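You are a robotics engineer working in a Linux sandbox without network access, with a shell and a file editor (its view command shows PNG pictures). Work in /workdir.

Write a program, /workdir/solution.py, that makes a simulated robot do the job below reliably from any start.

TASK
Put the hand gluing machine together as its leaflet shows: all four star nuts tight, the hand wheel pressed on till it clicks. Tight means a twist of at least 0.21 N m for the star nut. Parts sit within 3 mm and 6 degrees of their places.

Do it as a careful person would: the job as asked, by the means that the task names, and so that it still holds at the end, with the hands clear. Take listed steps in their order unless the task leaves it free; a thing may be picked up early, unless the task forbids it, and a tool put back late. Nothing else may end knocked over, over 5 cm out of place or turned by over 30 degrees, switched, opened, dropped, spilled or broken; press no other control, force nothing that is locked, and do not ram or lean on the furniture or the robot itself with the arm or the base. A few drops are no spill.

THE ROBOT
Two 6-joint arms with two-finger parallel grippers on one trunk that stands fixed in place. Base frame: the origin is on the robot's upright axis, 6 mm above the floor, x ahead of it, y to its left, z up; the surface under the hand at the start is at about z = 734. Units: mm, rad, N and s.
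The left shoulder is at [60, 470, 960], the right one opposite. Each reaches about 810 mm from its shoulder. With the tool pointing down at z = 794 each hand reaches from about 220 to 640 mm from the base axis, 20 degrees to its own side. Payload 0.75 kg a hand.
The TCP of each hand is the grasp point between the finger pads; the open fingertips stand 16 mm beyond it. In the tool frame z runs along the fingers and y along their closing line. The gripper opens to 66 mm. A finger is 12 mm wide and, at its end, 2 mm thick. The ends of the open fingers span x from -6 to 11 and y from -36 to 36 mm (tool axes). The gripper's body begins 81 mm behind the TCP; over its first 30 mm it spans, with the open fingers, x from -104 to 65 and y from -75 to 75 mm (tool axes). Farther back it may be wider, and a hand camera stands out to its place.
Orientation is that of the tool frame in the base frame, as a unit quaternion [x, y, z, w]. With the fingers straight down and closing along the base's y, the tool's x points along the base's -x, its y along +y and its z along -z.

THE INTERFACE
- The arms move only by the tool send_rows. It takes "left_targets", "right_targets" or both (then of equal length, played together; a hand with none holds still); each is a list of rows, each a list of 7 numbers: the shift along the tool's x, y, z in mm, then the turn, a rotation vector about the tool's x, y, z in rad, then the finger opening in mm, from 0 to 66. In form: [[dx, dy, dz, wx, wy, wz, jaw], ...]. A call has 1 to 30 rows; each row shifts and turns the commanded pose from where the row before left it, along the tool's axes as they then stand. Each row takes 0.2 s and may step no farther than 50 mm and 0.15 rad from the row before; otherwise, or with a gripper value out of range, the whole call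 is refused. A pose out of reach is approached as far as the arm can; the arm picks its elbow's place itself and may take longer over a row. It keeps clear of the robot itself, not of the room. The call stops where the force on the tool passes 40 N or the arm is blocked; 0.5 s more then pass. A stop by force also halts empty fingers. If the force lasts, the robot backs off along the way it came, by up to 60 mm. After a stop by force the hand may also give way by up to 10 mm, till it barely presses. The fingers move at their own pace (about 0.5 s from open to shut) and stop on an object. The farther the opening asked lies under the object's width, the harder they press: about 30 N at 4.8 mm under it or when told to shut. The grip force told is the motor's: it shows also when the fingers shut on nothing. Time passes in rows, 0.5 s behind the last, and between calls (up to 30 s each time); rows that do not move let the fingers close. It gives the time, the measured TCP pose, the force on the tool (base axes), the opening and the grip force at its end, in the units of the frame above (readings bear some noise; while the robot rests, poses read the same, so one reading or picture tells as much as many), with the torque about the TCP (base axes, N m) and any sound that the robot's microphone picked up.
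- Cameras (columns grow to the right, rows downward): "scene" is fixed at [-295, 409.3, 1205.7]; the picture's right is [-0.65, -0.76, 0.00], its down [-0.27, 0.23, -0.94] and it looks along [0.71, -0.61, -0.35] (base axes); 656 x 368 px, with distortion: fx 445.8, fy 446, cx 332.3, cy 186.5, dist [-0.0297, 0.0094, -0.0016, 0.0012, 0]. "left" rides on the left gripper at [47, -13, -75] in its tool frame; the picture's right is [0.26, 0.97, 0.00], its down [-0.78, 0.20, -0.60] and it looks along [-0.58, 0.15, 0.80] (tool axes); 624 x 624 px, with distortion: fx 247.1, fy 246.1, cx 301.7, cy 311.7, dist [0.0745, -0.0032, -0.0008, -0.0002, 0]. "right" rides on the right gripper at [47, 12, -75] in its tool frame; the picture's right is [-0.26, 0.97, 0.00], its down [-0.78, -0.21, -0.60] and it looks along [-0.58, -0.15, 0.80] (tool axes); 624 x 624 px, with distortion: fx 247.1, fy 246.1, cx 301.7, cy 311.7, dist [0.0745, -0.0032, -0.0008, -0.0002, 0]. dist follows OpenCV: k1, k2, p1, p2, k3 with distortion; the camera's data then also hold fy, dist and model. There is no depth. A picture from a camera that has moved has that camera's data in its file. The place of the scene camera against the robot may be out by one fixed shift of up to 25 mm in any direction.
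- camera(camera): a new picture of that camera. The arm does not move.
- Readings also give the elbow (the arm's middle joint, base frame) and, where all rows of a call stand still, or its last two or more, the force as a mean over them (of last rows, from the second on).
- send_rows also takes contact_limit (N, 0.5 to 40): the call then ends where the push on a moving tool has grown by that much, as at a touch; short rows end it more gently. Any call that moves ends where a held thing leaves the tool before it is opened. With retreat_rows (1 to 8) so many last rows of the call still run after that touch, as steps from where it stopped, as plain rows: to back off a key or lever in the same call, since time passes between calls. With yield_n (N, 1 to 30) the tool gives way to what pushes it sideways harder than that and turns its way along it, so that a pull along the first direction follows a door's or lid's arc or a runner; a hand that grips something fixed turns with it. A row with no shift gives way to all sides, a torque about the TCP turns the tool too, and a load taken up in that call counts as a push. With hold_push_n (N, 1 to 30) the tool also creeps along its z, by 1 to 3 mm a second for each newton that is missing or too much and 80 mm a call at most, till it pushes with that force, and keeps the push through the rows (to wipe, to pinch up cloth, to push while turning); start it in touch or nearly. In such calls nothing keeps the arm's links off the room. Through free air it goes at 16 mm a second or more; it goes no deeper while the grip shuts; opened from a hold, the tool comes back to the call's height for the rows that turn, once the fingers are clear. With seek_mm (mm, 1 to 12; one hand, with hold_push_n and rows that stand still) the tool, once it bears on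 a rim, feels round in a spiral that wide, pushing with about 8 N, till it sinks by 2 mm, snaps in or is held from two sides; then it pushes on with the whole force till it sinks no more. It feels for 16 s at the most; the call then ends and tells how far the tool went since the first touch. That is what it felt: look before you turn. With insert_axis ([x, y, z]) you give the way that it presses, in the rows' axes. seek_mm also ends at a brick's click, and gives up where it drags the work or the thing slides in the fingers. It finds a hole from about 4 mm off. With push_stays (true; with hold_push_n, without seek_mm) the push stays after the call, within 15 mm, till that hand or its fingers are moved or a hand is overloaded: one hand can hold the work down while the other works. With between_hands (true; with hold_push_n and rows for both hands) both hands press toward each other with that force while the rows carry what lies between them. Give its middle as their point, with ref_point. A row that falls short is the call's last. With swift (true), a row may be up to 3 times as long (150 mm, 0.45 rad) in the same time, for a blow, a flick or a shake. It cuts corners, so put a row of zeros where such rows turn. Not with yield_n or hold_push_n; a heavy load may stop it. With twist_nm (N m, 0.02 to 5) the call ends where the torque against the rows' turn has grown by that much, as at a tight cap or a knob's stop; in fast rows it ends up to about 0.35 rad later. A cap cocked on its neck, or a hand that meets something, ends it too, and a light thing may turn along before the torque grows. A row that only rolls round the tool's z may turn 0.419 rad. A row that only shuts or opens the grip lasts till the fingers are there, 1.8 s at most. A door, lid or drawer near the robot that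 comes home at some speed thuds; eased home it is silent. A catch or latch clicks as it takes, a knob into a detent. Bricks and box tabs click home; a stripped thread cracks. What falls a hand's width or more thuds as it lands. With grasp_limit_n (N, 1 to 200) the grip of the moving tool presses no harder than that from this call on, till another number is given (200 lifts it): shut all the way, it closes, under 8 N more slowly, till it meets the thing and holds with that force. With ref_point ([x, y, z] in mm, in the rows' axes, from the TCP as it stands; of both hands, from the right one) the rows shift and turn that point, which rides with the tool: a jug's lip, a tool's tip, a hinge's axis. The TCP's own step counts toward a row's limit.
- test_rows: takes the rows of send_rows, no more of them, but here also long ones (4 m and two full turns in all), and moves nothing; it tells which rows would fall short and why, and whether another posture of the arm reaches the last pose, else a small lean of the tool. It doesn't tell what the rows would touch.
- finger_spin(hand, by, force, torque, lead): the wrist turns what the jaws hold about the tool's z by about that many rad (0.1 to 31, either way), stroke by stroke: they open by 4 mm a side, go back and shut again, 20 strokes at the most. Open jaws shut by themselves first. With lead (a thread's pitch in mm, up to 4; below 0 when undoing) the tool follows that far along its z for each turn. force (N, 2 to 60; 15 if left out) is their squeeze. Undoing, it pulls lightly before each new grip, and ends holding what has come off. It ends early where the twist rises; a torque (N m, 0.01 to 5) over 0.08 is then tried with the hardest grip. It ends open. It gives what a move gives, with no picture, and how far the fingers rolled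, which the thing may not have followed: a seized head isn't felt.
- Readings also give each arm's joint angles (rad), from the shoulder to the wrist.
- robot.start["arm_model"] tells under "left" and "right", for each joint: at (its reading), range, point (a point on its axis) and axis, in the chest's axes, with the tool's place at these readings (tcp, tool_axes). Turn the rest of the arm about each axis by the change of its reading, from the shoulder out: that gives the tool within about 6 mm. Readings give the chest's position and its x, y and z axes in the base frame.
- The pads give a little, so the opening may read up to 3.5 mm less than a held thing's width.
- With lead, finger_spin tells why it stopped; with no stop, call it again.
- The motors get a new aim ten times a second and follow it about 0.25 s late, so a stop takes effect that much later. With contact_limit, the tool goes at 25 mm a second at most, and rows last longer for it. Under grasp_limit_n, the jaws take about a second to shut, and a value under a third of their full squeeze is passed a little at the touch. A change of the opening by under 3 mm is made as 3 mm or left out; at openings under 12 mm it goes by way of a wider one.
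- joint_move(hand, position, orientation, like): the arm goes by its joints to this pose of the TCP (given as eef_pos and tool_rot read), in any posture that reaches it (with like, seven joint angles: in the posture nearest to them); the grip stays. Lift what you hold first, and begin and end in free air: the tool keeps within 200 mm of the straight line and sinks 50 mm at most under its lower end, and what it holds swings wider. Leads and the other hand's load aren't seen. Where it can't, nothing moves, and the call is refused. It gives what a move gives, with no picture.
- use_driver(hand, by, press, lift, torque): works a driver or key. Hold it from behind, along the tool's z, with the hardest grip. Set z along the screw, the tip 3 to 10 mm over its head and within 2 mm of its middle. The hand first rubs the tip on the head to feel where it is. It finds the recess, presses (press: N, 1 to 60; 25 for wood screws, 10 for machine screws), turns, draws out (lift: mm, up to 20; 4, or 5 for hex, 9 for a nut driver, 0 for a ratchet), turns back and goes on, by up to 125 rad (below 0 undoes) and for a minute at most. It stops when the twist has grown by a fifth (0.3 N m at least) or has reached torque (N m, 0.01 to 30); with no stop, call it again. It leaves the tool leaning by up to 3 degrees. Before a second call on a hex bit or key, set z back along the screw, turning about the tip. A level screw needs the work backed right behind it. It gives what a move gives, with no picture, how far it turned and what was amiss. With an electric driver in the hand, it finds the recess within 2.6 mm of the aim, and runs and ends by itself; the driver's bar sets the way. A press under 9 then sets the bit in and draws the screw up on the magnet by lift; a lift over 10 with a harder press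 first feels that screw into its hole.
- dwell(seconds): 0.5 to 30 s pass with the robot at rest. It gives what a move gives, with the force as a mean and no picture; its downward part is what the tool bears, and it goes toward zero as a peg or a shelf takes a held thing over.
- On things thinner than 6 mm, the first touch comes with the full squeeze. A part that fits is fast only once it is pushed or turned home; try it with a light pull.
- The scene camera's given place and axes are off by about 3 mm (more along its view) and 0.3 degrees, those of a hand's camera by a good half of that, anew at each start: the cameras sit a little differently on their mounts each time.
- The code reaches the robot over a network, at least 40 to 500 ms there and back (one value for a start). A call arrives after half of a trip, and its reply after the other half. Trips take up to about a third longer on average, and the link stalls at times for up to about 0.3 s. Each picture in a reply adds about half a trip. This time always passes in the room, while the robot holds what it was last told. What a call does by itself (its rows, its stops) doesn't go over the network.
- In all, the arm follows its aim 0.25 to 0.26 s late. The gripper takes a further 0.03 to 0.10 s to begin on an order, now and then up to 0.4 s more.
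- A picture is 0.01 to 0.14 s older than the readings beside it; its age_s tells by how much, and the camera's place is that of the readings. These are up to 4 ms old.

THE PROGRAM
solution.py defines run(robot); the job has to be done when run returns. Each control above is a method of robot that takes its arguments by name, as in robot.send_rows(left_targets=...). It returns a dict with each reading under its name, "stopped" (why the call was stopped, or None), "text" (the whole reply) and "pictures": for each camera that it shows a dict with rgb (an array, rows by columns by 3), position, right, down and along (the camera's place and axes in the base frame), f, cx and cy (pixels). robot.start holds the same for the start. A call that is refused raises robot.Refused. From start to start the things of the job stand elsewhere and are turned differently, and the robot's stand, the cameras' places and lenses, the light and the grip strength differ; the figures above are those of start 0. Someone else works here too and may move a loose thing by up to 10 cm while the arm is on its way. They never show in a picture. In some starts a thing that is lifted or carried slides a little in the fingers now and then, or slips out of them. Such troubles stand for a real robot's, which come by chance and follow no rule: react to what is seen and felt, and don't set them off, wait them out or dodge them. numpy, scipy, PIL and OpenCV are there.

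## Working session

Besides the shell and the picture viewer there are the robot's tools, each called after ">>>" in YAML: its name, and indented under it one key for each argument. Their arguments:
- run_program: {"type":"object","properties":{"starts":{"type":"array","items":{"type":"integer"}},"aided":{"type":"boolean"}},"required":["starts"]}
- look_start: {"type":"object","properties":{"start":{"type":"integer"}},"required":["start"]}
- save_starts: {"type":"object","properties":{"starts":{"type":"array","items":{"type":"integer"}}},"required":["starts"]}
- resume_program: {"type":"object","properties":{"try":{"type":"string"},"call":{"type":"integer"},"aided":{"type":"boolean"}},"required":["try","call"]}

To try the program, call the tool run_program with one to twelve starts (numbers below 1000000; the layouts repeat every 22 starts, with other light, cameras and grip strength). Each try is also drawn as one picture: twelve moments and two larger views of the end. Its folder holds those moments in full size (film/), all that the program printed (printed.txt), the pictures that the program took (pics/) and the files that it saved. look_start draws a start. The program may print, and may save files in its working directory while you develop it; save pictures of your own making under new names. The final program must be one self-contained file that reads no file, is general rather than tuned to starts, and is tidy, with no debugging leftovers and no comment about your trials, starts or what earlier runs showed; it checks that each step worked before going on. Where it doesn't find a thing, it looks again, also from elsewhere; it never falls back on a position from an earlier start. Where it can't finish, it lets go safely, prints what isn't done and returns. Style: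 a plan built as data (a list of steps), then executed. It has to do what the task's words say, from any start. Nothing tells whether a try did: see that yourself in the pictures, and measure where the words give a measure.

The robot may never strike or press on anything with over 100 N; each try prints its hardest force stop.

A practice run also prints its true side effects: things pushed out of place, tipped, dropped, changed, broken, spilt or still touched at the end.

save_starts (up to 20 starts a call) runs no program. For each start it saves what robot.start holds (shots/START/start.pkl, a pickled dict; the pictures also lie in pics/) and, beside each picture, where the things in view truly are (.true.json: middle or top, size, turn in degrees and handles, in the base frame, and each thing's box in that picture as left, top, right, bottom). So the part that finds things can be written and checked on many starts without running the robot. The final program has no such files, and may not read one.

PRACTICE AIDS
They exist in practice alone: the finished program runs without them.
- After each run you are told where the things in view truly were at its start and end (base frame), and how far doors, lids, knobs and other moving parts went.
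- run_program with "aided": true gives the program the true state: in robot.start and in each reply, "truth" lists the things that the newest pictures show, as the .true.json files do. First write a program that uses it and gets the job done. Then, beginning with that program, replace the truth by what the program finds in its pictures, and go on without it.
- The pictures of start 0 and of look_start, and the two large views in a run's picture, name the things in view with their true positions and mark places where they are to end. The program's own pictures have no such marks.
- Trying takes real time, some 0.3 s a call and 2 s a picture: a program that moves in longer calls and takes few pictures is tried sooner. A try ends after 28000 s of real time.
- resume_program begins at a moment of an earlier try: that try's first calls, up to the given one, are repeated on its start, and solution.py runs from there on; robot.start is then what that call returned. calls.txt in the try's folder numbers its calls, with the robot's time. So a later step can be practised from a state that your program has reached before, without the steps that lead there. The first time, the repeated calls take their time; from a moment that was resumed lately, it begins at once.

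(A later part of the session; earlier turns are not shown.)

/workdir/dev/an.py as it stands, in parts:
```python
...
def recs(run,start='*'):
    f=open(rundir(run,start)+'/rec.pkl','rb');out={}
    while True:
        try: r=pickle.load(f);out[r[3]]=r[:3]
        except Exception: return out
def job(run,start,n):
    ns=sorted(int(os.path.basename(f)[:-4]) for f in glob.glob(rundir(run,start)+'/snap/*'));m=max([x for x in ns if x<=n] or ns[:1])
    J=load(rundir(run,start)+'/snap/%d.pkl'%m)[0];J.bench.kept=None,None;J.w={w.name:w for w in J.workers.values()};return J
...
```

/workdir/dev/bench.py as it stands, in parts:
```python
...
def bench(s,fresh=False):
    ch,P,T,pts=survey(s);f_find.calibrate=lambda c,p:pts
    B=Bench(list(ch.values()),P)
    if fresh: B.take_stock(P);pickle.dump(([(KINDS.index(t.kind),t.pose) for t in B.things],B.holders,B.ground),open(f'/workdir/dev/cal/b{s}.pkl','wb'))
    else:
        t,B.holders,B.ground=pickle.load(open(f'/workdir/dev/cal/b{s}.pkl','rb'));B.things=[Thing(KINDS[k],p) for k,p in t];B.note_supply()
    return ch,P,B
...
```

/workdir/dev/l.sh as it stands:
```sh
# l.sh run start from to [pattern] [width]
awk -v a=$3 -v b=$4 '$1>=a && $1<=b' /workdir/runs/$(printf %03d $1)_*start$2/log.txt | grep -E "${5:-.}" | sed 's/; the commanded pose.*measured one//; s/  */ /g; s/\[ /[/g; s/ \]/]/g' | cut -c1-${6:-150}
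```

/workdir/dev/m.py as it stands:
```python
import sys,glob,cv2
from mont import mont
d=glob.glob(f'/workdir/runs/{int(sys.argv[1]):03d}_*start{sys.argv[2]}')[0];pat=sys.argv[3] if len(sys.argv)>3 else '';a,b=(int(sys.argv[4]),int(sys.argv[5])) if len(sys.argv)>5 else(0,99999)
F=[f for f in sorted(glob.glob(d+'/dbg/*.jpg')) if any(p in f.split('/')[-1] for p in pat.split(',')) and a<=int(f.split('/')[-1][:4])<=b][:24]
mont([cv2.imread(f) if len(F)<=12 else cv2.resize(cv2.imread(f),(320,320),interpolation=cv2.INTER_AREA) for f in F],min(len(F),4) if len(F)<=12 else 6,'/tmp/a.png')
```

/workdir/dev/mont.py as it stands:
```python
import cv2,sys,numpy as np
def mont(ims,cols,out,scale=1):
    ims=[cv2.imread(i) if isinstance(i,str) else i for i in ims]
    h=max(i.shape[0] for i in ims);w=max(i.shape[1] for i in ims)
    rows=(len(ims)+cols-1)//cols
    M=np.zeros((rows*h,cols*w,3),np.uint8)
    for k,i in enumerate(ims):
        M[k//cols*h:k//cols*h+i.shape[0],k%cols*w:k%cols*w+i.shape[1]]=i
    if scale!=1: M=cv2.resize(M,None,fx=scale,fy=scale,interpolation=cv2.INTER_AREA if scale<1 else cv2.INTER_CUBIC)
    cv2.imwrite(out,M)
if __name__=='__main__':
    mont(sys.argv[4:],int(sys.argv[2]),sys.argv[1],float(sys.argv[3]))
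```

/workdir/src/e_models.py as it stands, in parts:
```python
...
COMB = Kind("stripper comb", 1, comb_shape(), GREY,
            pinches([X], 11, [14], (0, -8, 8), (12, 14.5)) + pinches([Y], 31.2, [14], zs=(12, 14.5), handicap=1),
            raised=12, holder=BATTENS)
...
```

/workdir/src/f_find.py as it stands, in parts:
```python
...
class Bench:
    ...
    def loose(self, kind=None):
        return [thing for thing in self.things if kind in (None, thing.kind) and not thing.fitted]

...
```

View /workdir/runs/026_start27/film.png

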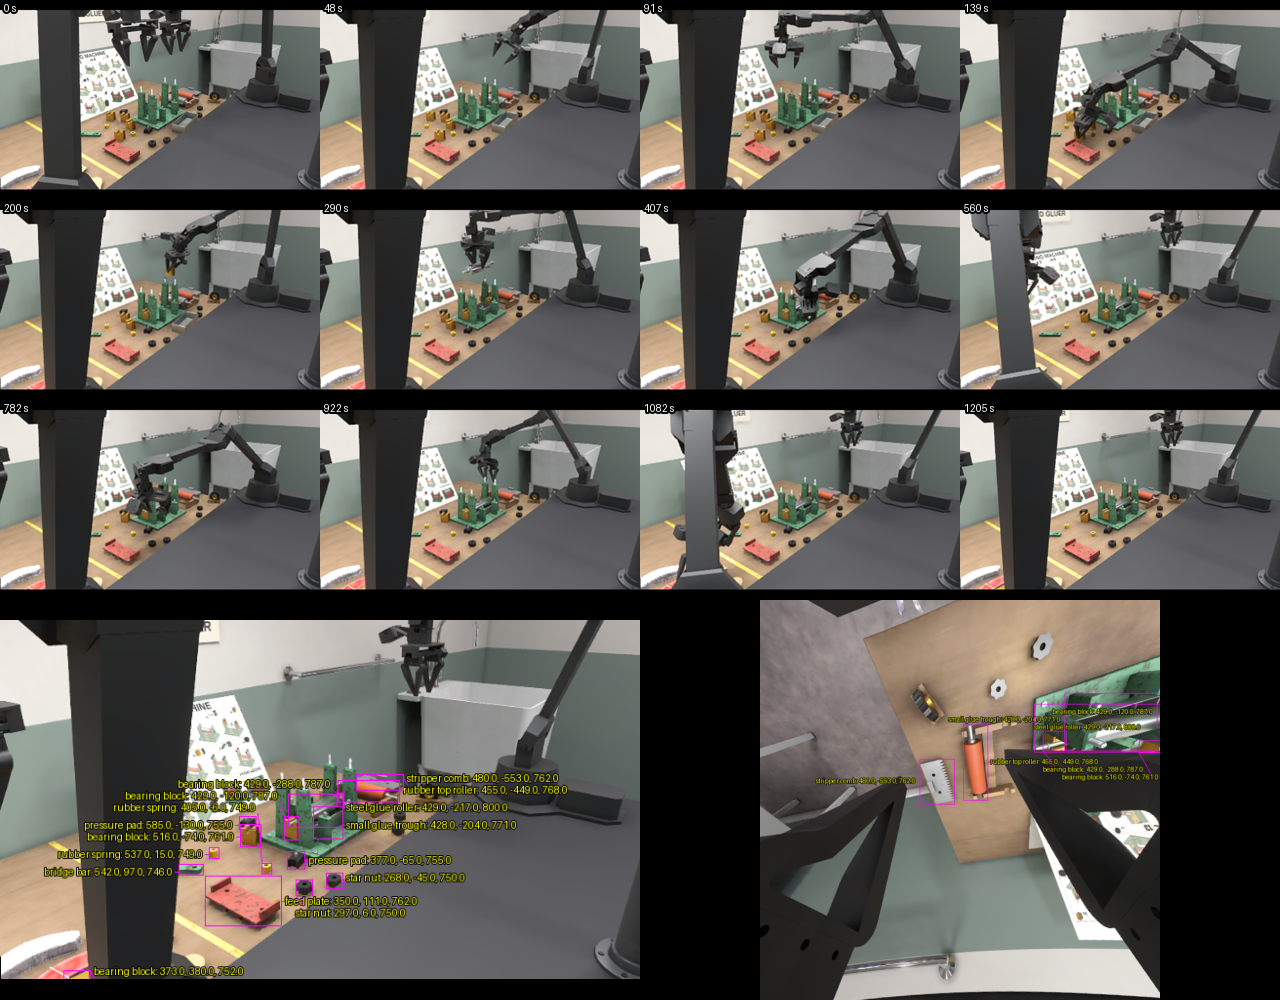

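View /tmp/a.png

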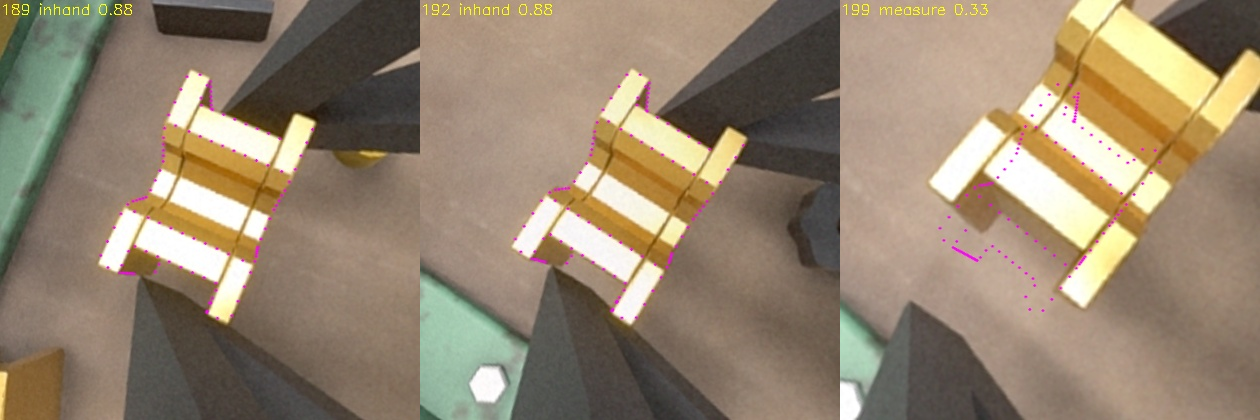

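```bash
cd /workdir/dev; cat an.py; cat > /tmp/e.py <<'E'
from an import *
R=recs(26,27)
print(type(R),len(R))
for n in range(193,202):
    r=R[n] if not isinstance(R,dict) else R.get(n)
    print(n,str(r)[:900])
E
PYTHONPATH=.:$PYTHONPATH python /tmp/e.py
```

```text
from devrun import *
from view import *
def recs(run,start='*'):
    f=open(rundir(run,start)+'/rec.pkl','rb');out={}
    while True:
        try: r=pickle.load(f);out[r[3]]=r[:3]
        except Exception: return out
def job(run,start,n):
    ns=sorted(int(os.path.basename(f)[:-4]) for f in glob.glob(rundir(run,start)+'/snap/*'));m=max([x for x in ns if x<=n] or ns[:1])
    J=load(rundir(run,start)+'/snap/%d.pkl'%m)[0];J.bench.kept=None,None;J.w={w.name:w for w in J.workers.values()};return J
def nearest(J,w,reply,k=3):
    w.read(reply);B=J.bench;out=[]
    for i,s in enumerate(finger_solids(w.width)+BODY):
        P=surface([s],2.5)
        for j,(sh,pl) in enumerate(B.screens()+B.holders):
            L=apply(inv(pl)@w.tool,P);d=sh.distance(L);out.append((d.min(),i,j,P[d.argmin()],L[d.argmin()]))
    for o in sorted(out,key=lambda o:o[0])[:k]:print('d %.1f hand solid %d obstacle %d'%o[:3],'tool pt',o[3],'obst pt',o[4])
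def inframe(run,start,ns,J):
    "pictures whose poses are given in the machine frame's axes"
    P=[]
    for n in ns:
        p=getpic(run,start,n,J);F,sc=fit(FRAME,J.bench.frame,[p],np.array([3,3,3,.005,.005,.005]),screens=J.bench.screens()[1:])
        p.pose=inv(F)@p.pose;p.tool=inv(F)@p.tool;p.eye=p.pose[:3,3];P.append(p)
    return P
<class 'dict'> 544
193 ('send_rows', {'left_targets': [[-1.963976, -0.273888, 3.1356178, -0.0002183, -0.0009738, -0.0003308, 0.0], [-3.9433184, -0.530302, 6.2329837, -0.0004444, -0.0019498, -0.000598, 0.0], [-5.897062, -0.8040658, 9.3601476, -0.0006585, -0.0029229, -0.0009076, 0.0], [-0.7396201, -1.388059, 5.0945674, 0.0019989, 0.0047462, 0.0011136, 0.0], [0.4916919, -0.9263605, 2.240979, 0.0016727, 0.0042049, 0.0010269, 0.0]]}, {'stopped': None, 'text': "t: 345.7\nleft_eef_pos: [303.0, -88.9, 775.9]\nleft_tool_rot: [0.713, -0.656, 0.163, 0.188]\nleft_force: [-3.0, 6.0, 0.5]\nleft_wrist_torque: [0.13, 0.06, -0.05]\nleft_grip_width: 34.7\nleft_grasp_force: 31.2\nleft_joint angles: [1.082, 0.873, 0.0, 1.248, 0.426, 0.618, 2.436]\nleft_elbow: [186.1, 233.0, 1107.0]\nright_eef_pos: [326.6, -467.1, 1051.2]\nright_tool_rot: [0.005, 1.0, 0.018, -0.01]\nright_force: [0.8, 0.0, 2.4]\nright_wrist_torque: [0.05, 0.16, -0
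194 ('send_rows', {'left_targets': [[-4.5386089, 0.4862861, 2.8503587, -0.0017085, -0.0064402, -0.0025189, 0.0], [-3.884428, -0.1981417, 3.9272018, 0.0003017, -0.0021337, -0.00195, 0.0], [-0.9095561, -0.3756797, 1.6029572, 0.0009386, 0.0010949, -0.0004165, 0.0]]}, {'stopped': None, 'text': "t: 347.1\nleft_eef_pos: [304.2, -89.1, 768.6]\nleft_tool_rot: [0.712, -0.655, 0.168, 0.188]\nleft_force: [1.4, -0.4, 0.5]\nleft_wrist_torque: [0.13, 0.14, -0.06]\nleft_grip_width: 34.7\nleft_grasp_force: 31.8\nleft_joint angles: [1.082, 0.885, 0.0, 1.253, 0.433, 0.593, 2.424]\nleft_elbow: [187.0, 231.9, 1103.9]\nright_eef_pos: [326.6, -467.1, 1051.2]\nright_tool_rot: [0.005, 1.0, 0.018, -0.01]\nright_force: [0.4, 0.1, 2.8]\nright_wrist_torque: [0.02, 0.19, 0.0]\nright_grip_width: 48.4\nright_grasp_force: 0.1\nright_joint angles: [-0.017, -0.29, 0.0, 1.908, 0.037, 1.546, -0.007]\nright_elbow: [31.0, -470.0
195 ('send_rows', {'left_targets': [[4.7099862, -1.5122423, -0.6791209, 0.002183, 0.0106649, 0.0014033, 0.0], [-0.9790279, 0.0036445, 1.3037544, -0.0021615, -0.0012315, -0.0016472, 0.0]]}, {'stopped': None, 'text': "t: 348.2\nleft_eef_pos: [304.8, -90.0, 768.5]\nleft_tool_rot: [0.714, -0.653, 0.17, 0.189]\nleft_force: [-2.0, 2.8, 1.3]\nleft_wrist_torque: [0.12, 0.07, -0.06]\nleft_grip_width: 34.7\nleft_grasp_force: 32.2\nleft_joint angles: [1.082, 0.885, 0.0, 1.253, 0.438, 0.586, 2.424]\nleft_elbow: [187.0, 231.9, 1103.9]\nright_eef_pos: [326.6, -467.1, 1051.2]\nright_tool_rot: [0.005, 1.0, 0.018, -0.01]\nright_force: [1.2, -0.8, 2.0]\nright_wrist_torque: [0.0, 0.14, 0.03]\nright_grip_width: 48.4\nright_grasp_force: 0.1\nright_joint angles: [-0.017, -0.29, 0.0, 1.908, 0.037, 1.546, -0.007]\nright_elbow: [31.0, -470.0, 1264.0]\nleft joints allow a turn about the tool's z of: [5.411, -0.524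]\n
196 ('send_rows', {'left_targets': [[14.7845182, -0.1922378, -17.9859184, 0.0157385, 0.0316381, 0.0061008, 0.0]]}, {'stopped': None, 'text': "t: 349.1\nleft_eef_pos: [305.2, -89.8, 768.4]\nleft_tool_rot: [0.716, -0.651, 0.17, 0.189]\nleft_force: [3.0, -8.3, -4.0]\nleft_wrist_torque: [0.04, 0.13, -0.03]\nleft_grip_width: 34.7\nleft_grasp_force: 31.6\nleft_joint angles: [1.082, 0.885, 0.0, 1.253, 0.436, 0.585, 2.433]\nleft_elbow: [187.0, 231.9, 1103.9]\nright_eef_pos: [326.6, -467.1, 1051.2]\nright_tool_rot: [0.005, 1.0, 0.018, -0.01]\nright_force: [0.5, -0.5, 3.0]\nright_wrist_torque: [0.06, 0.15, -0.02]\nright_grip_width: 48.4\nright_grasp_force: 0.1\nright_joint angles: [-0.017, -0.29, 0.0, 1.908, 0.037, 1.546, -0.007]\nright_elbow: [31.0, -470.0, 1264.0]\nleft joints allow a turn about the tool's z of: [5.411, -0.524]\nchest position: [0.0, -0.0, 960.0]\nchest axes: [[1.0, 0.0, 0.0], [0.0,
197 ('send_rows', {'left_targets': [[0.0, 0.0, 0.0, -0.0, -0.0, 0.0, 48.7], [0.0, 0.0, 0.0, -0.0, -0.0, 0.0, 48.7]]}, {'stopped': None, 'text': "t: 350.4\nleft_eef_pos: [305.3, -89.2, 768.6]\nleft_tool_rot: [0.716, -0.649, 0.172, 0.189]\nleft_force: [3.9, -8.4, -3.9]\nleft_mean force: [4.22, -8.14, -3.82]\nleft_wrist_torque: [0.12, 0.11, -0.03]\nleft_grip_width: 48.8\nleft_grasp_force: 0.0\nleft_joint angles: [1.082, 0.881, 0.0, 1.262, 0.44, 0.576, 2.429]\nleft_elbow: [187.0, 231.9, 1104.8]\nright_eef_pos: [326.6, -467.1, 1051.2]\nright_tool_rot: [0.005, 1.0, 0.018, -0.01]\nright_force: [0.0, -0.8, 3.2]\nright_mean force: [0.46, -0.62, 2.75]\nright_wrist_torque: [0.06, 0.19, 0.02]\nright_grip_width: 48.4\nright_grasp_force: 0.1\nright_joint angles: [-0.017, -0.29, 0.0, 1.908, 0.037, 1.546, -0.007]\nright_elbow: [31.0, -470.0, 1264.0]\nleft joints allow a turn about the tool's z of: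 [5.411, -
198 ('send_rows', {'left_targets': [[1.2701826, -0.6402691, -3.693747, 0.0045551, 0.0036084, -0.008101, 48.7], [5.5990581, 0.0422373, -7.1285483, 0.0001507, 0.0027718, 0.0010505, 48.7], [8.640668, -0.3016708, -10.8356693, 0.0025747, 0.0062231, 0.0014465, 48.7], [6.0518263, 0.2701062, -10.0761276, 0.0013076, 0.0009444, 2.08e-05, 48.7], [3.4802361, 0.273859, -6.6155128, 0.0008334, -0.0003948, -0.000311, 48.7], [1.6972915, 0.1338384, -3.3244269, 0.0004988, -0.0002352, -0.0001882, 48.7]]}, {'stopped': None, 'text': "t: 352.3\nleft_eef_pos: [304.7, -88.8, 808.8]\nleft_tool_rot: [0.716, -0.65, 0.171, 0.189]\nleft_force: [0.6, -2.3, -4.8]\nleft_wrist_torque: [-0.13, -0.09, 0.04]\nleft_grip_width: 48.8\nleft_grasp_force: 0.1\nleft_joint angles: [1.082, 0.805, 0.0, 1.264, 0.396, 0.648, 2.482]\nleft_elbow: [180.9, 242.9, 1125.1]\nright_eef_pos: [326.6, -467.1, 1051.2]\nright_tool_rot: [0.005, 1.0, 0.0
199 ('camera', {'camera': 'left'}, {'stopped': None, 'text': 'taken', 'taken': '', 'truth': [{'name': 'small glue trough', 'centre': [428.0, -204.0, 771.0], 'size': [140.0, 60.0, 36.0], 'yaw': 90.0, 'tilt': 0, 'foot_top_z': [753.0, 789.0]}, {'name': 'steel glue roller', 'centre': [429.0, -217.0, 800.0], 'size': [40.0, 40.0, 222.0], 'yaw': 0.0, 'tilt': 90, 'foot_top_z': [775.0, 824.0]}, {'name': 'rubber top roller', 'centre': [455.0, -449.0, 768.0], 'size': [40.0, 40.0, 196.0], 'yaw': 88.0, 'tilt': 90, 'foot_top_z': [745.0, 791.0]}, {'name': 'bearing block', 'centre': [299.0, -98.0, 802.0], 'size': [23.0, 36.0, 41.0], 'yaw': -88.0, 'tilt': 1, 'foot_top_z': [781.0, 822.0]}, {'name': 'bearing block', 'centre': [429.0, -288.0, 787.0], 'size': [23.0, 36.0, 41.0], 'yaw': -89.0, 'tilt': 0, 'foot_top_z': [767.0, 808.0]}, {'name': 'pressure pad', 'centre': [377.0, -65.0, 755.0], 'size':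 [23.0, 36.0, 
200 ('send_rows', {'left_targets': [[0.1331748, -0.0700393, 0.138609, 1.34e-05, -7.47e-05, 0.0001641, 48.7], [0.0, -0.0, 0.0, -0.0, 0.0, 0.0, 48.7], [0.0, -0.0, 0.0, -0.0, 0.0, 0.0, 48.7], [0.0, -0.0, 0.0, -0.0, 0.0, 0.0, 48.7]]}, {'stopped': None, 'text': "t: 354.1\nleft_eef_pos: [304.7, -88.8, 808.9]\nleft_tool_rot: [0.716, -0.65, 0.171, 0.189]\nleft_force: [1.1, -1.9, -5.8]\nleft_mean force: [0.91, -1.93, -5.89]\nleft_wrist_torque: [-0.09, -0.1, 0.05]\nleft_grip_width: 48.8\nleft_grasp_force: 0.0\nleft_joint angles: [1.082, 0.805, 0.0, 1.264, 0.394, 0.649, 2.482]\nleft_elbow: [180.9, 242.9, 1125.1]\nright_eef_pos: [326.6, -467.1, 1051.2]\nright_tool_rot: [0.005, 1.0, 0.018, -0.01]\nright_force: [0.3, -0.4, 2.9]\nright_mean force: [0.56, -0.63, 2.66]\nright_wrist_torque: [0.02, 0.16, 0.0]\nright_grip_width: 48.4\nright_grasp_force: 0.1\nright_joint angles: [-0.017, -0.29, 0.0, 1.908, 0.037
201 ('send_rows', {'left_targets': [[1.7943744, 0.1998781, -2.9430422, 0.0001701, -0.0004771, 0.0006581, 48.7], [3.3897624, 0.2392786, -5.755622, 0.0001416, -3.11e-05, -8.39e-05, 48.7], [4.9236825, 0.3558608, -8.7110085, 0.0005388, -0.0002104, -0.0002443, 48.7], [3.1741702, 0.2333441, -5.8583315, 0.0005766, -0.0002445, -0.0002471, 48.7], [1.5542679, 0.1148928, -2.944316, 0.0003535, -0.0001522, -0.0001502, 48.7]]}, {'stopped': None, 'text': "t: 355.8\nleft_eef_pos: [305.6, -87.6, 838.7]\nleft_tool_rot: [0.717, -0.649, 0.17, 0.186]\nleft_force: [-0.1, 0.1, -5.9]\nleft_wrist_torque: [-0.1, -0.05, 0.04]\nleft_grip_width: 48.8\nleft_grasp_force: 0.1\nleft_joint angles: [1.082, 0.752, 0.0, 1.25, 0.354, 0.71, 2.532]\nleft_elbow: [176.9, 251.1, 1138.0]\nright_eef_pos: [326.6, -467.1, 1051.2]\nright_tool_rot: [0.005, 1.0, 0.018, -0.01]\nright_force: [0.6, -0.6, 3.2]\nright_wrist_torque: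 [0.02, 0.13, 
```

```bash
cd /workdir/dev; bash l.sh 26 13 1760 1840 "MOVE|TROUBLE|STOP|SEARCH|gripped|SEAT|in hand|measure" 170 | head -40;  bash l.sh 26 13 0 1900 "STOP|MOVE steel" 210; ls ../runs/026_start13/film
```

```text
1793 STOP stopped in row 30 (right hand): the torque grew by the amount asked [2.5, 2.7, 1.7] 28.2 [485.3 -172.5 911.]
1803 SEAT star nut [0.1 0. 0. 0.2 -0.3 -0.] 0.70
1803 MOVE stripper comb None right cost 9.2 drop 0 [14. -5.7 24.5 9.4 9.4 -89.6] t 3000.2
1808 measure stripper comb [-0.4 0.2 1.5 0. 0.3 0.2] 0.84
1810 measure stripper comb [0. -0. -0.1 -0.1 0.2 0.] 0.86
1819 gripped 11.5 11.0 [0.3 -0.7 0.4 0.1 0.2 -0.1]
1821 in hand [-0.7 -0.1 0.9 -0.1 -0.2 0.1] 0.88 
1822 STOP stopped in row 12 (right hand): the held thing left the tool [5.0, 4.8, 2.5] 0.0 [531.7 -162.2 985.7]
1822 TROUBLE the right arm was stopped: stopped in row 12 (right hand): the held thing left the tool
1837 SEARCH stripper comb [556.4 -153.2 942.7] [642.1 -85.4 757.3] [3.4 0.1 9.4] 0.67 0.39
 94 STOP stopped in row 6 (left hand): the held thing left the tool [-6.3, 3.4, 0.1] 0.0 [577.4 201.4 799.6]
 223 MOVE steel roller in the lower blocks right cost 13.2 drop 6 [0. -21.5 -13. -110.4 110.4 29.6] t 405.4
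 237 STOP stopped in row 6 (right hand): the arm was blocked [3.2, 1.4, -5.4] 39.5 [599.7 -215.3 817.7]
 253 MOVE steel roller in the lower blocks right cost 3.6 drop 0 [0. 18.8 13.4 15.7 -15.7 89.] t 450.7
 606 STOP stopped in row 5 (left hand): the held thing left the tool [-3.2, 1.9, 0.1] 0.0 [597.8 200.6 861.3]
1154 STOP stopped in row 2 (right hand): the force on the tool passed its limit at 64 N (the readings are from after the stop) [7.0, 5.2, 4.7] 28.5 [518.3 -1.1 908.6]
1156 STOP stopped in row 4 (right hand): the force on the tool passed its limit at 40 N (the readings are from after the stop) [-0.6, 1.7, -6.3] 27.5 [516.4 -5.8 908.5]
1158 STOP stopped in row 1 (right hand): the force on the tool passed its limit at 40 N (the readings are from after the stop) [3.1, 4.5, -6.9] 27.5 [516.2 -6. 908.4]
1159 STOP stopped in row 1 (right hand): the force on the tool passed its limit at 40 N (the readings are from after the stop) [2.6, 4.7, -5.4] 27.5 [516.1 -6.1 908.3]
1285 STOP stopped in row 3 (right hand): the torque grew by the amount asked [-2.1, -0.2, -5.6] 28.2 [516.9 -3.9 907.4]
1446 STOP stopped in row 3 (left hand): the torque grew by the amount asked [-3.6, 7.7, -3.0] 28.5 [452.1 -5.2 909.4]
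1670 STOP stopped in row 10 (right hand): the torque grew by the amount asked [-2.7, -1.7, -6.2] 27.8 [541.4 -167.4 912.2]
1793 STOP stopped in row 30 (right hand): the torque grew by the amount asked [2.5, 2.7, 1.7] 28.2 [485.3 -172.5 911.]
1822 STOP stopped in row 12 (right hand): the held thing left the tool [5.0, 4.8, 2.5] 0.0 [531.7 -162.2 985.7]
00_0s.png
01_62s.png
02_174s.png
03_273s.png
04_424s.png
05_811s.png
06_1003s.png
07_1377s.png
08_1694s.png
09_2082s.png
10_2846s.png
11_3144s.png
```

View /workdir/runs/026_start13/film.png

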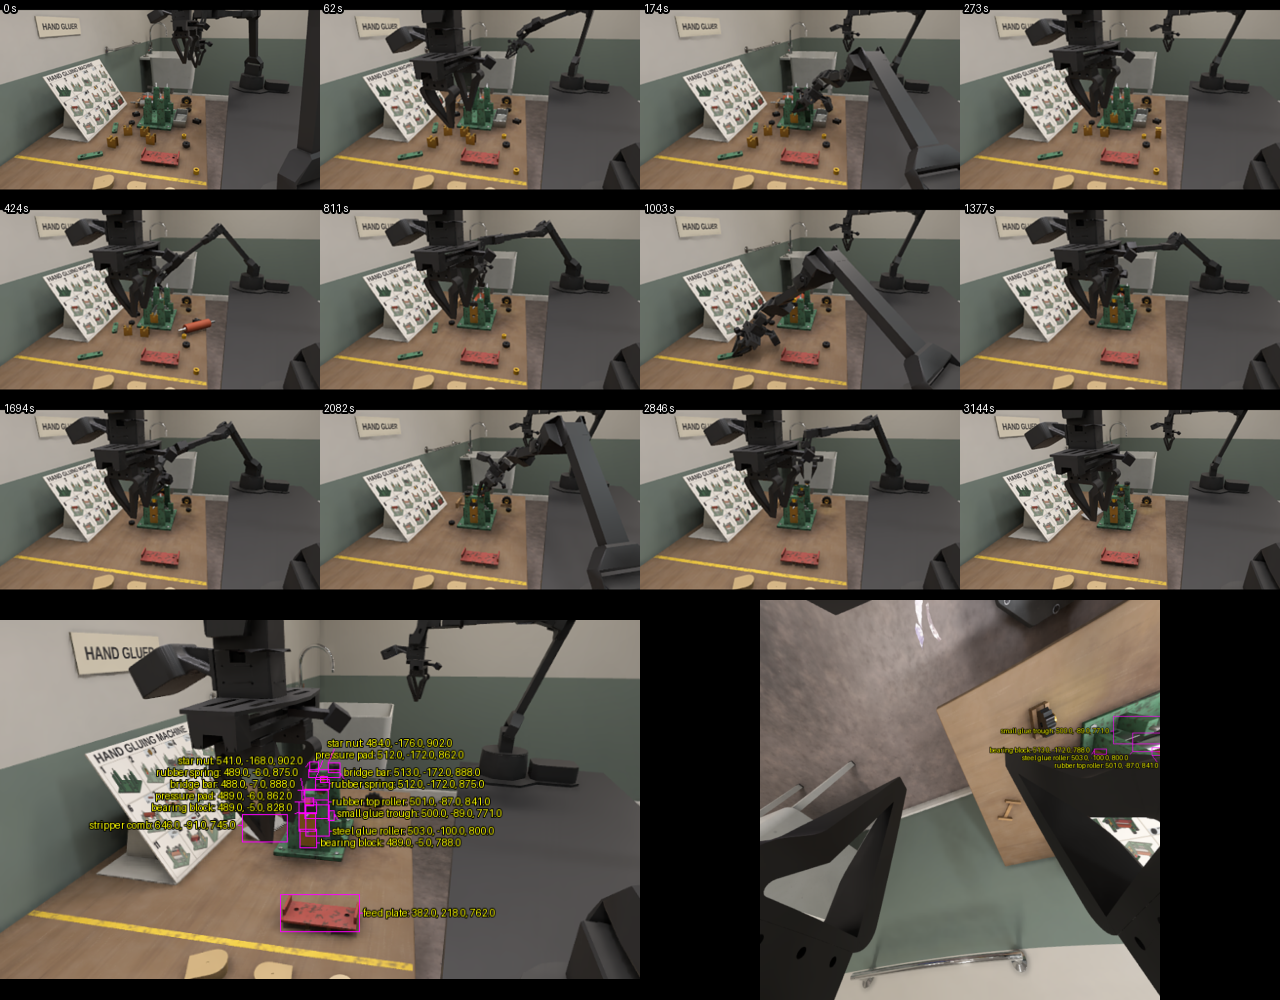

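```bash
cd /workdir/dev; cat view.py | head -40; grep -n "^def " devrun.py; cat > /tmp/e.py <<'E'
from an import *
R=recs(26,13)
ns=[n for n in range(1823,1838) if R[n][0]=='camera']
for n in ns: print(n,[t for t in R[n][2]['truth'] if 'comb' in t['name']])
J=job(26,13,1840);t=J.bench.loose(COMB)[0];print(t.pose,J.bench.table)
E
PYTHONPATH=.:$PYTHONPATH python /tmp/e.py
```

```text
import sys;sys.path[:0]=['/workdir/src','/workdir/dev']
from e_models import *
from mont import mont
np.set_printoptions(suppress=True,precision=1,linewidth=220)
def plane(p,F,o,a,b,ra,rb,s,grid=10,gamma=1):
    A,B=np.meshgrid(np.arange(ra[0],ra[1],s),np.arange(rb[1],rb[0],-s));W=apply(F,np.array(o)+A[...,None]*np.array(a)+B[...,None]*np.array(b))
    im=cv2.remap(p.rgb[...,::-1],p.project(W).astype('f4'),None,cv2.INTER_CUBIC);im=(255*(im/255)**gamma).astype('u1')
    if grid:
        ov=im.copy()
        for v in range(-1000,1000,grid):
            x=int(round((v-ra[0])/s));y=int(round((rb[1]-v)/s))
            cv2.line(ov,(x,0),(x,9999),(255,255,0));cv2.line(ov,(0,y),(9999,y),(255,255,0))
        im=cv2.addWeighted(im,.75,ov,.25,0)
        for v in range(-1000,1000,grid*(2 if grid/s<36 else 1)):
            cv2.putText(im,str(v),(int((v-ra[0])/s)-8,12),0,.4,(0,0,255));cv2.putText(im,str(v),(0,int((rb[1]-v)/s)+4),0,.4,(0,0,255))
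    return im
def draw(p,things,center=None,half=None,n=600,gamma=.75,screens=(),label=None):
    C=p.eye
    if center is None: c=apply(things[0][1],things[0][0].middle)
    else: c=np.array(center,float)
    half=half or things[0][0].radius*1.25
    d=unit(c-C);a=unit(np.cross(d,Z));b=np.cross(a,d)
    im=plane(p,np.eye(4),c,a,b,(-half,half),(-half,half),2*half/n,0,gamma)[:n,:n].copy()
    for sh,pl in things:
        pt,al,out=sh.outline(apply(inv(pl),C));ok=in_sight(p,apply(pl,pt+.6*out),list(things)+list(screens));W=apply(pl,pt[ok])-C
        W=W*(norm(c-C)/(W@d))[:,None]
        for x,y in zip((W@a+half)*n/2/half,(half-W@b)*n/2/half):
            if abs(x)<9999 and abs(y)<9999: cv2.circle(im,(int(x*16),int(y*16)),12,(255,0,255),-1,cv2.LINE_AA,4)
    cv2.putText(im,str(getattr(p,'id','') if label is None else label),(0,14),0,.5,(0,255,255));return im
def overlay(p,things):
    im=p.rgb[...,::-1].copy()
    for sh,pl in things:
        pt,al,out=sh.outline(apply(inv(pl),p.eye));ok=in_sight(p,apply(pl,pt+.6*out),[(sh,pl)])
        for x,y in p.project(apply(pl,pt[ok])): im[int(y+.5),int(x+.5)]=(255,0,255)
    cv2.putText(im,str(getattr(p,'id','')),(0,14),0,.5,(0,255,255));return im
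def ortho(P,z,s=1.0,xr=(100,800),yr=(-850,450)):
    "median plan view; robot at the bottom"
    B,A=np.meshgrid(np.arange(yr[1],yr[0],-s),np.arange(xr[1],xr[0],-s));W=np.dstack([A,B,0*A+z]);ims=[];ws=[]
    for p in P:
        px=p.project(W);m=sample(free_view(p,6),px)>0;d=p.eye-W;w=m*(d[...,2]/norm(d))**6
21:def dump(obj,path):
29:def load(path,robot=None):
35:def rundir(run,start='*'):return glob.glob(f'/workdir/runs/{int(run):03d}_*start{start}')[0]
37:def setup(robot,n=0):
49:def snap(*extra):
51:def resume(robot,run,start,n):
54:def getpic(run,start,n,job):
1829 [{'name': 'stripper comb', 'centre': [646.0, -91.0, 745.0], 'size': [128.0, 57.0, 18.0], 'yaw': -100.0, 'tilt': 161, 'foot_top_z': [728.0, 763.0]}]
1831 [{'name': 'stripper comb', 'centre': [646.0, -91.0, 745.0], 'size': [128.0, 57.0, 18.0], 'yaw': -100.0, 'tilt': 161, 'foot_top_z': [728.0, 763.0]}]
1833 [{'name': 'stripper comb', 'centre': [646.0, -91.0, 745.0], 'size': [128.0, 57.0, 18.0], 'yaw': -100.0, 'tilt': 161, 'foot_top_z': [728.0, 763.0]}]
1835 [{'name': 'stripper comb', 'centre': [646.0, -91.0, 745.0], 'size': [128.0, 57.0, 18.0], 'yaw': -100.0, 'tilt': 161, 'foot_top_z': [728.0, 763.0]}]
1837 [{'name': 'stripper comb', 'centre': [646.0, -91.0, 745.0], 'size': [128.0, 57.0, 18.0], 'yaw': -100.0, 'tilt': 161, 'foot_top_z': [728.0, 763.0]}]
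[[  -0.4    0.9   -0.   654.5]
 [  -0.9   -0.4    0.  -376.6]
 [   0.     0.     1.   750.6]
 [   0.     0.     0.     1. ]] 738.9846146431096
```

```bash
cd /workdir/runs; for d in 023_* 024_* 026_*; do [ $d = 026_start18 ] && continue; awk -v d=$d '/ MOVE /{m=$3" "$4} /STOP.*held thing left/{sub(/.*\] [0-9.]+ \[/,"");print d,m,$0}' $d/log.txt; done | sed 's/  */ /g' | column -c 200; cd ../dev; bash l.sh 26 18 130 215 "MOVE|TROUBLE|STOP|SEARCH|gripped|SEAT|in hand|measure" 170 | head -24
```

```text
 130 STOP stopped in row 6 (right hand): the held thing left the tool [-0.5, 0.0, -0.2] 0.0 [264.7 -163.2 815.4]
 130 TROUBLE the right arm was stopped: stopped in row 6 (right hand): the held thing left the tool
 148 SEARCH trough [231.5 -156.6 763.2] [229.8 -161.1 760.9] [-0. -0. 10.] 0.58 0.45
 160 SEARCH2 [229.5 -161.3 760.9] [0. 0. 10.] 0.61 0.45
 160 MOVE trough between its locators right cost 4.8 drop 0 [28.5 19.5 41.5 15.7 -15.7 89.] t 288.9
 163 measure trough [0.7 1.5 -1.1 0.1 -0.1 -0.1] 0.81
 165 measure trough [-0.2 0.2 0. 0.4 0. -0.] 0.79
 167 gripped 2.3 2.6 [-0.2 0.8 0.3 0.1 -0. -0.2]
 168 STOP stopped in row 6 (right hand): the held thing left the tool [-1.3, -0.7, 0.1] 0.0 [265. -161.8 817.1]
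 168 TROUBLE the right arm was stopped: stopped in row 6 (right hand): the held thing left the tool
 184 SEARCH trough [233.1 -156. 763.2] [229.3 -161.4 760.5] [0. 0. 10.] 0.64 0.46
 184 MOVE trough between its locators right cost 4.8 drop 0 [28.5 19.5 41.5 15.7 -15.7 89.] t 333.4
 187 measure trough [0.6 1.3 -0.4 0.1 -0. -0.1] 0.80
 189 measure trough [0.2 0.1 -0.2 -0. -0.2 0.] 0.81
 194 gripped 2.3 2.6 [0.7 0.5 -0.3 0.2 -0. 0.1]
 195 STOP stopped in row 6 (right hand): the held thing left the tool [-1.0, 0.0, 0.9] 0.0 [263.9 -160.8 819.2]
 195 TROUBLE the right arm was stopped: stopped in row 6 (right hand): the held thing left the tool
 212 SEARCH trough [232.3 -152.6 763.2] [229.4 -161.8 760.8] [-0.1 0.1 10.] 0.63 0.44
 212 MOVE trough between its locators right cost 4.7 drop 0 [28.5 19.5 41.5 15.7 -15.7 89.] t 380.9bash: column: command not found
```

```bash
cd /workdir/runs; for d in 023_* 024_* 026_*; do [ $d = 026_start18 ] && continue; awk -v d=$d '/ MOVE /{m=$3" "$4} /STOP.*held thing left/{sub(/.*\] [0-9.]+ \[/,"");print d,m,$0}' $d/log.txt; done | sed 's/  */ /g' | paste - - ; cd ../dev; bash l.sh 26 18 120 131 "." 150; rm -f /tmp/a.png; python m.py 26 18 measure,inhand 160 170
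```

```text
024_start0 star nut 400.5 -275.1 911.4]	024_start14 star nut 239.2 -419.8 794. ]
024_start15 bridge bar 441. -48.3 792.9]	024_start17 bridge bar 579. 74.3 783.6]
024_start3 bearing block 539. 17.2 807.3]	026_start1 star nut 502.6 -121.3 915.9]
026_start13 bearing block 577.4 201.4 799.6]	026_start13 bridge bar 597.8 200.6 861.3]
026_start13 stripper comb 531.7 -162.2 985.7]	026_start21 trough between 392. -360.5 979.5]
026_start21 bridge bar 495.3 -51.6 849.8]	026_start21 stripper comb 626.5 -666.1 820.1]
026_start30 bridge bar 360.7 -72.2 890.1]	026_start30 bridge bar 305.5 -106.6 802.6]
026_start31 star nut 426.8 -121.6 922.4]	026_start34 bearing block 513.6 146. 794.1]
026_start34 bearing block 290.8 -46.1 826.1]	026_start34 bridge bar 284.2 -9.9 856.5]
 121 > 5 [0.6 0.6 -1.5 4.9 -3.9 8.5] F [-0.6 0.5 -4.7] w 30.9 
 121 SNAP
 122 frame [0.3 -0. -0.5 -0. 0.1 -0.] 0.70
 122 SEAT bearing block [0.2 0.5 0.7 0.2 0.1 0.1] 0.65
 122 SNAP
 122 MOVE trough between its locators right cost 4.8 drop 0 [28.5 19.5 41.5 15.7 -15.7 89.] t 212.7
 123 > 17 [0.6 -3. -0.3 -5.1 4.7 -2.7] F [0.2 0.1 3.3] w 20.8 
 124 > 5 [-0.5 1.1 0.6 -1.1 1.6 5.] F [1.2 0.6 2.6] w 20.8 
 125 measure trough [0.8 1.6 -0.4 0.2 -0.2 -0.2] 0.83
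 126 > 4 [-0.7 0.3 -0. 0.4 -3.5 -3.2] F [0.8 0.9 2.8] w 20.8 
 127 measure trough [0. 0.2 0.1 0.2 -0. -0.] 0.80
 127 settle [0.8 -0.4 0.1 3.1 2.8 2.4]
 128 > 4 [-0.4 0. 0.4 -1.1 -2.6 2.2] F [-0.3 1.4 2.5] w 20.8 
 128 settle [0.4 -0.1 -0.4 0.9 2.4 -2.3]
 129 gripped 2.3 2.6 [0.1 0.4 -0.5 0.1 -0. -0.2]
 130 STOP stopped in row 6 (right hand): the held thing left the tool [-0.5, 0.0, -0.2] 0.0 [264.7 -163.2 815.4]
 130 TROUBLE the right arm was stopped: stopped in row 6 (right hand): the held thing left the tool
 131 > 1 [0.9 3.3 1.1 11.9 -2. 1.1] F [-1.2 -1. -3.] w 0.0 
```

View /tmp/a.png

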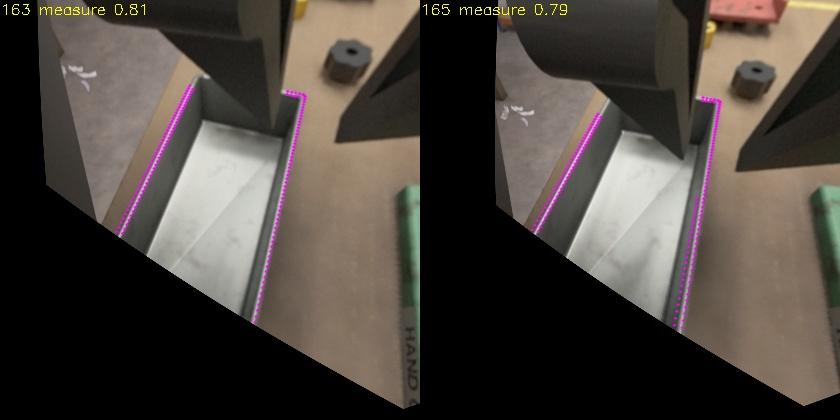

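```bash
cd /workdir/dev; bash l.sh 26 1 100 480 "MOVE|TROUBLE|SEARCH|gripped|SEAT|STOP" 150 | grep -v "TROUBLE the right arm was" | head -50; bash l.sh 26 13 232 252 "." 150
```

```text
 107 MOVE bearing block low in the right slot right cost 2.7 drop 50 [-6.2 0. 29.8 31.3 -0. -177.3] t 127.5
 118 gripped 22.8 22.8 [-1.5 0.8 1.7 -0.1 0. 0.]
 146 SEAT bearing block [-0.2 -0.5 -0.5 -0.3 -0.2 0.3] 0.84
 146 MOVE trough between its locators right cost 3.4 drop 0 [28.5 -20.4 39.2 -15.7 -15.7 -89.] t 265.5
 161 gripped 2.4 2.6 [0.5 1.5 -0.4 0.1 -0. 0.3]
 170 TROUBLE the trough has slid too far in the fingers
 188 MOVE trough between its locators right cost 4.9 drop 0 [28.5 -20.4 39.2 -15.7 -15.7 -89.] t 342.9
 196 gripped 2.4 2.6 [0.7 -0.3 -0.2 -0.1 0.1 0.3]
 216 SEAT trough [-0.3 -0.3 0.1 -0.7 -1. -0.4] 0.85
 216 MOVE rubber roller None right cost 1.3 drop 0 [0. -2. -9. -122. 122. 10.7] t 384.6
 226 gripped 39.2 40 [-1.6 0.6 -0.7 0. 0.2 -0.2]
 238 MOVE steel roller in the lower blocks right cost 34.8 drop 6 [0. -13.8 -13.4 -116.4 116.4 20.5] t 423.0
 246 gripped 39.6 40 [0.7 -0.2 -0.6 0.2 0.1 -0.4]
 250 STOP stopped in row 6 (right hand): the arm was blocked [4.4, 1.7, -5.8] 39.6 [625.2 -202.4 823.2]
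 255 STOP stopped in row 6 (right hand): the arm was blocked [3.0, 1.6, -2.9] 39.6 [634.1 -201.1 872.2]
 260 STOP stopped in row 27 (right hand): the arm was blocked [-10.5, -8.4, -7.9] 39.6 [489.5 -73.6 921.6]
 275 TROUBLE the steel roller is not where it was
 291 SEARCH steel roller [343.4 -14.9 761.9] [334.9 -23.1 761.8] [3.4 -0. 9.4] 0.65 0.46
 292 MOVE steel roller in the lower blocks right cost 6.1 drop 6 [0. 21.2 -13.4 122. 122. -10.7] t 491.2
 299 gripped 39.6 40 [-0. 0. -0.6 -0.2 0.1 0.2]
 313 SEAT steel roller [0.4 4. -2.2 3.9 -0. 0.8] 0.35
 323 SEAT steel roller [2.4 1.9 4.9 2.1 0. -0.9] 0.50
 323 TROUBLE the steel roller does not sit right
 325 MOVE steel roller in the lower blocks right cost 9.6 drop 6 [0. -10.7 -12.2 122. -122. 10.7] t 587.0
 336 gripped 39.6 40 [1.6 1. 0.8 0.4 -0.3 0.1]
 357 SEAT steel roller [-0.2 -0.9 0.6 -0.3 -0. -0.4] 0.73
 359 MOVE bearing block high in the left slot left cost 3.6 drop 7 [-16.3 0. 28.6 46.6 -0. -173.9] t 527.3
 370 gripped 22.8 22.8 [0. 0. 0.4 -0.2 -0.1 0.1]
 405 SEAT bearing block [-0.2 0.4 -0.9 0.2 -0.2 0.1] 0.87
 405 MOVE bearing block None left cost 3.7 drop 0 [0. -7.3 27.6 23.5 23.5 -87.8] t 692.1
 415 gripped 35.2 35.4 [0.1 0.6 -0.6 -0.2 -0.3 0.1]
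 430 MOVE bearing block high in the right slot right cost 1.3 drop 7 [-4.9 0. 30.8 15.7 -0. -179.3] t 632.2
 440 gripped 22.8 22.8 [-0.1 -1.4 -0.4 0.1 0.1 -0.]
 464 SEAT bearing block [-0.1 -0.8 0.9 -0.5 -0.1 0.2] 0.74
 464 MOVE rubber roller in the upper blocks right cost 1.0 drop 0 [0. -4.9 -7.8 122. -122. 10.7] t 783.7
 475 gripped 39.2 40 [-0.9 -0.8 -0.2 -0.1 0.1 0.1]
 232 > 1 [0.1 -0.4 -1. 6.4 1.4 -4.9] F [-5.9 -2.3 2.8] w 50.2 
 232 settle [-0.1 0.5 1. -3. -4.1 5.4]
 233 gripped 39.5 40 [0.3 -0.9 0.5 -0. 0. 0.4]
 234 > 6 [-5. -2.2 -19.9 -19.9 29.9 7.5] F [-0.2 0.1 -9.4] w 39.5 
 235 in hand [0.3 -0.2 0.3 -0.1 -1.2 -0.2] 0.70 
 237 STOP stopped in row 6 (right hand): the arm was blocked [3.2, 1.4, -5.4] 39.5 [599.7 -215.3 817.7]
 237 TROUBLE the right arm was stopped: stopped in row 6 (right hand): the arm was blocked
 238 > 1 [7.9 1.1 4. 8.6 -34.6 -15.1] F [-6.4 -1.5 -4.7] w 39.5 ['stops so far: 1']
 239 > 5 [7.1 -0.1 -1.8 8.3 -37.4 -17.1] F [1.5 0.2 -9.2] w 39.5 ['stops so far: 1']
 240 in hand [1.1 0.1 -0.4 -0.1 -0.2 -0.1] 0.59 
 243 > 15 [-2. -0.6 -3.1 -8.1 25. 9.9] F [4.3 0.3 -7.9] w 39.5 ['stops so far: 1']
 244 > 5 [0.8 -1.1 2.5 -7.4 -11.6 -1.7] F [1.6 1.7 -2.2] w 39.5 ['stops so far: 1']
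 245 in hand [0.2 -0.1 0.5 0.1 -1.3 0.1] 0.58 
 247 > 5 [-0. -2.3 -0.1 10.1 0.6 -5.4] F [-5.7 -2.2 -2.] w 39.5 ['stops so far: 1']
 247 settle [0.1 2.3 0.3 -9.7 -0.6 5.3]
 248 > 1 [-0.7 0.8 -0.8 -0. -0.7 4.6] F [-5.6 -0.6 -2.] w 39.5 ['stops so far: 1']
 248 settle [0.6 -0.8 0.8 -5.8 1.7 -5.]
 249 > 3 [0.3 0.7 1.7 -1.4 3. -1.1] F [-7.2 -1.3 0.5] w 39.5 ['stops so far: 1']
 250 > 1 [0. 0. 0. 0. 0. 0.] F [-6.2 -1.1 0.1] w 39.5 ['stops so far: 1']
 252 > 6 [3.6 0.5 -0.7 1.3 -13. -1.1] F [0.2 -1.7 -3.3] w 53.5 ['stops so far: 1']
```

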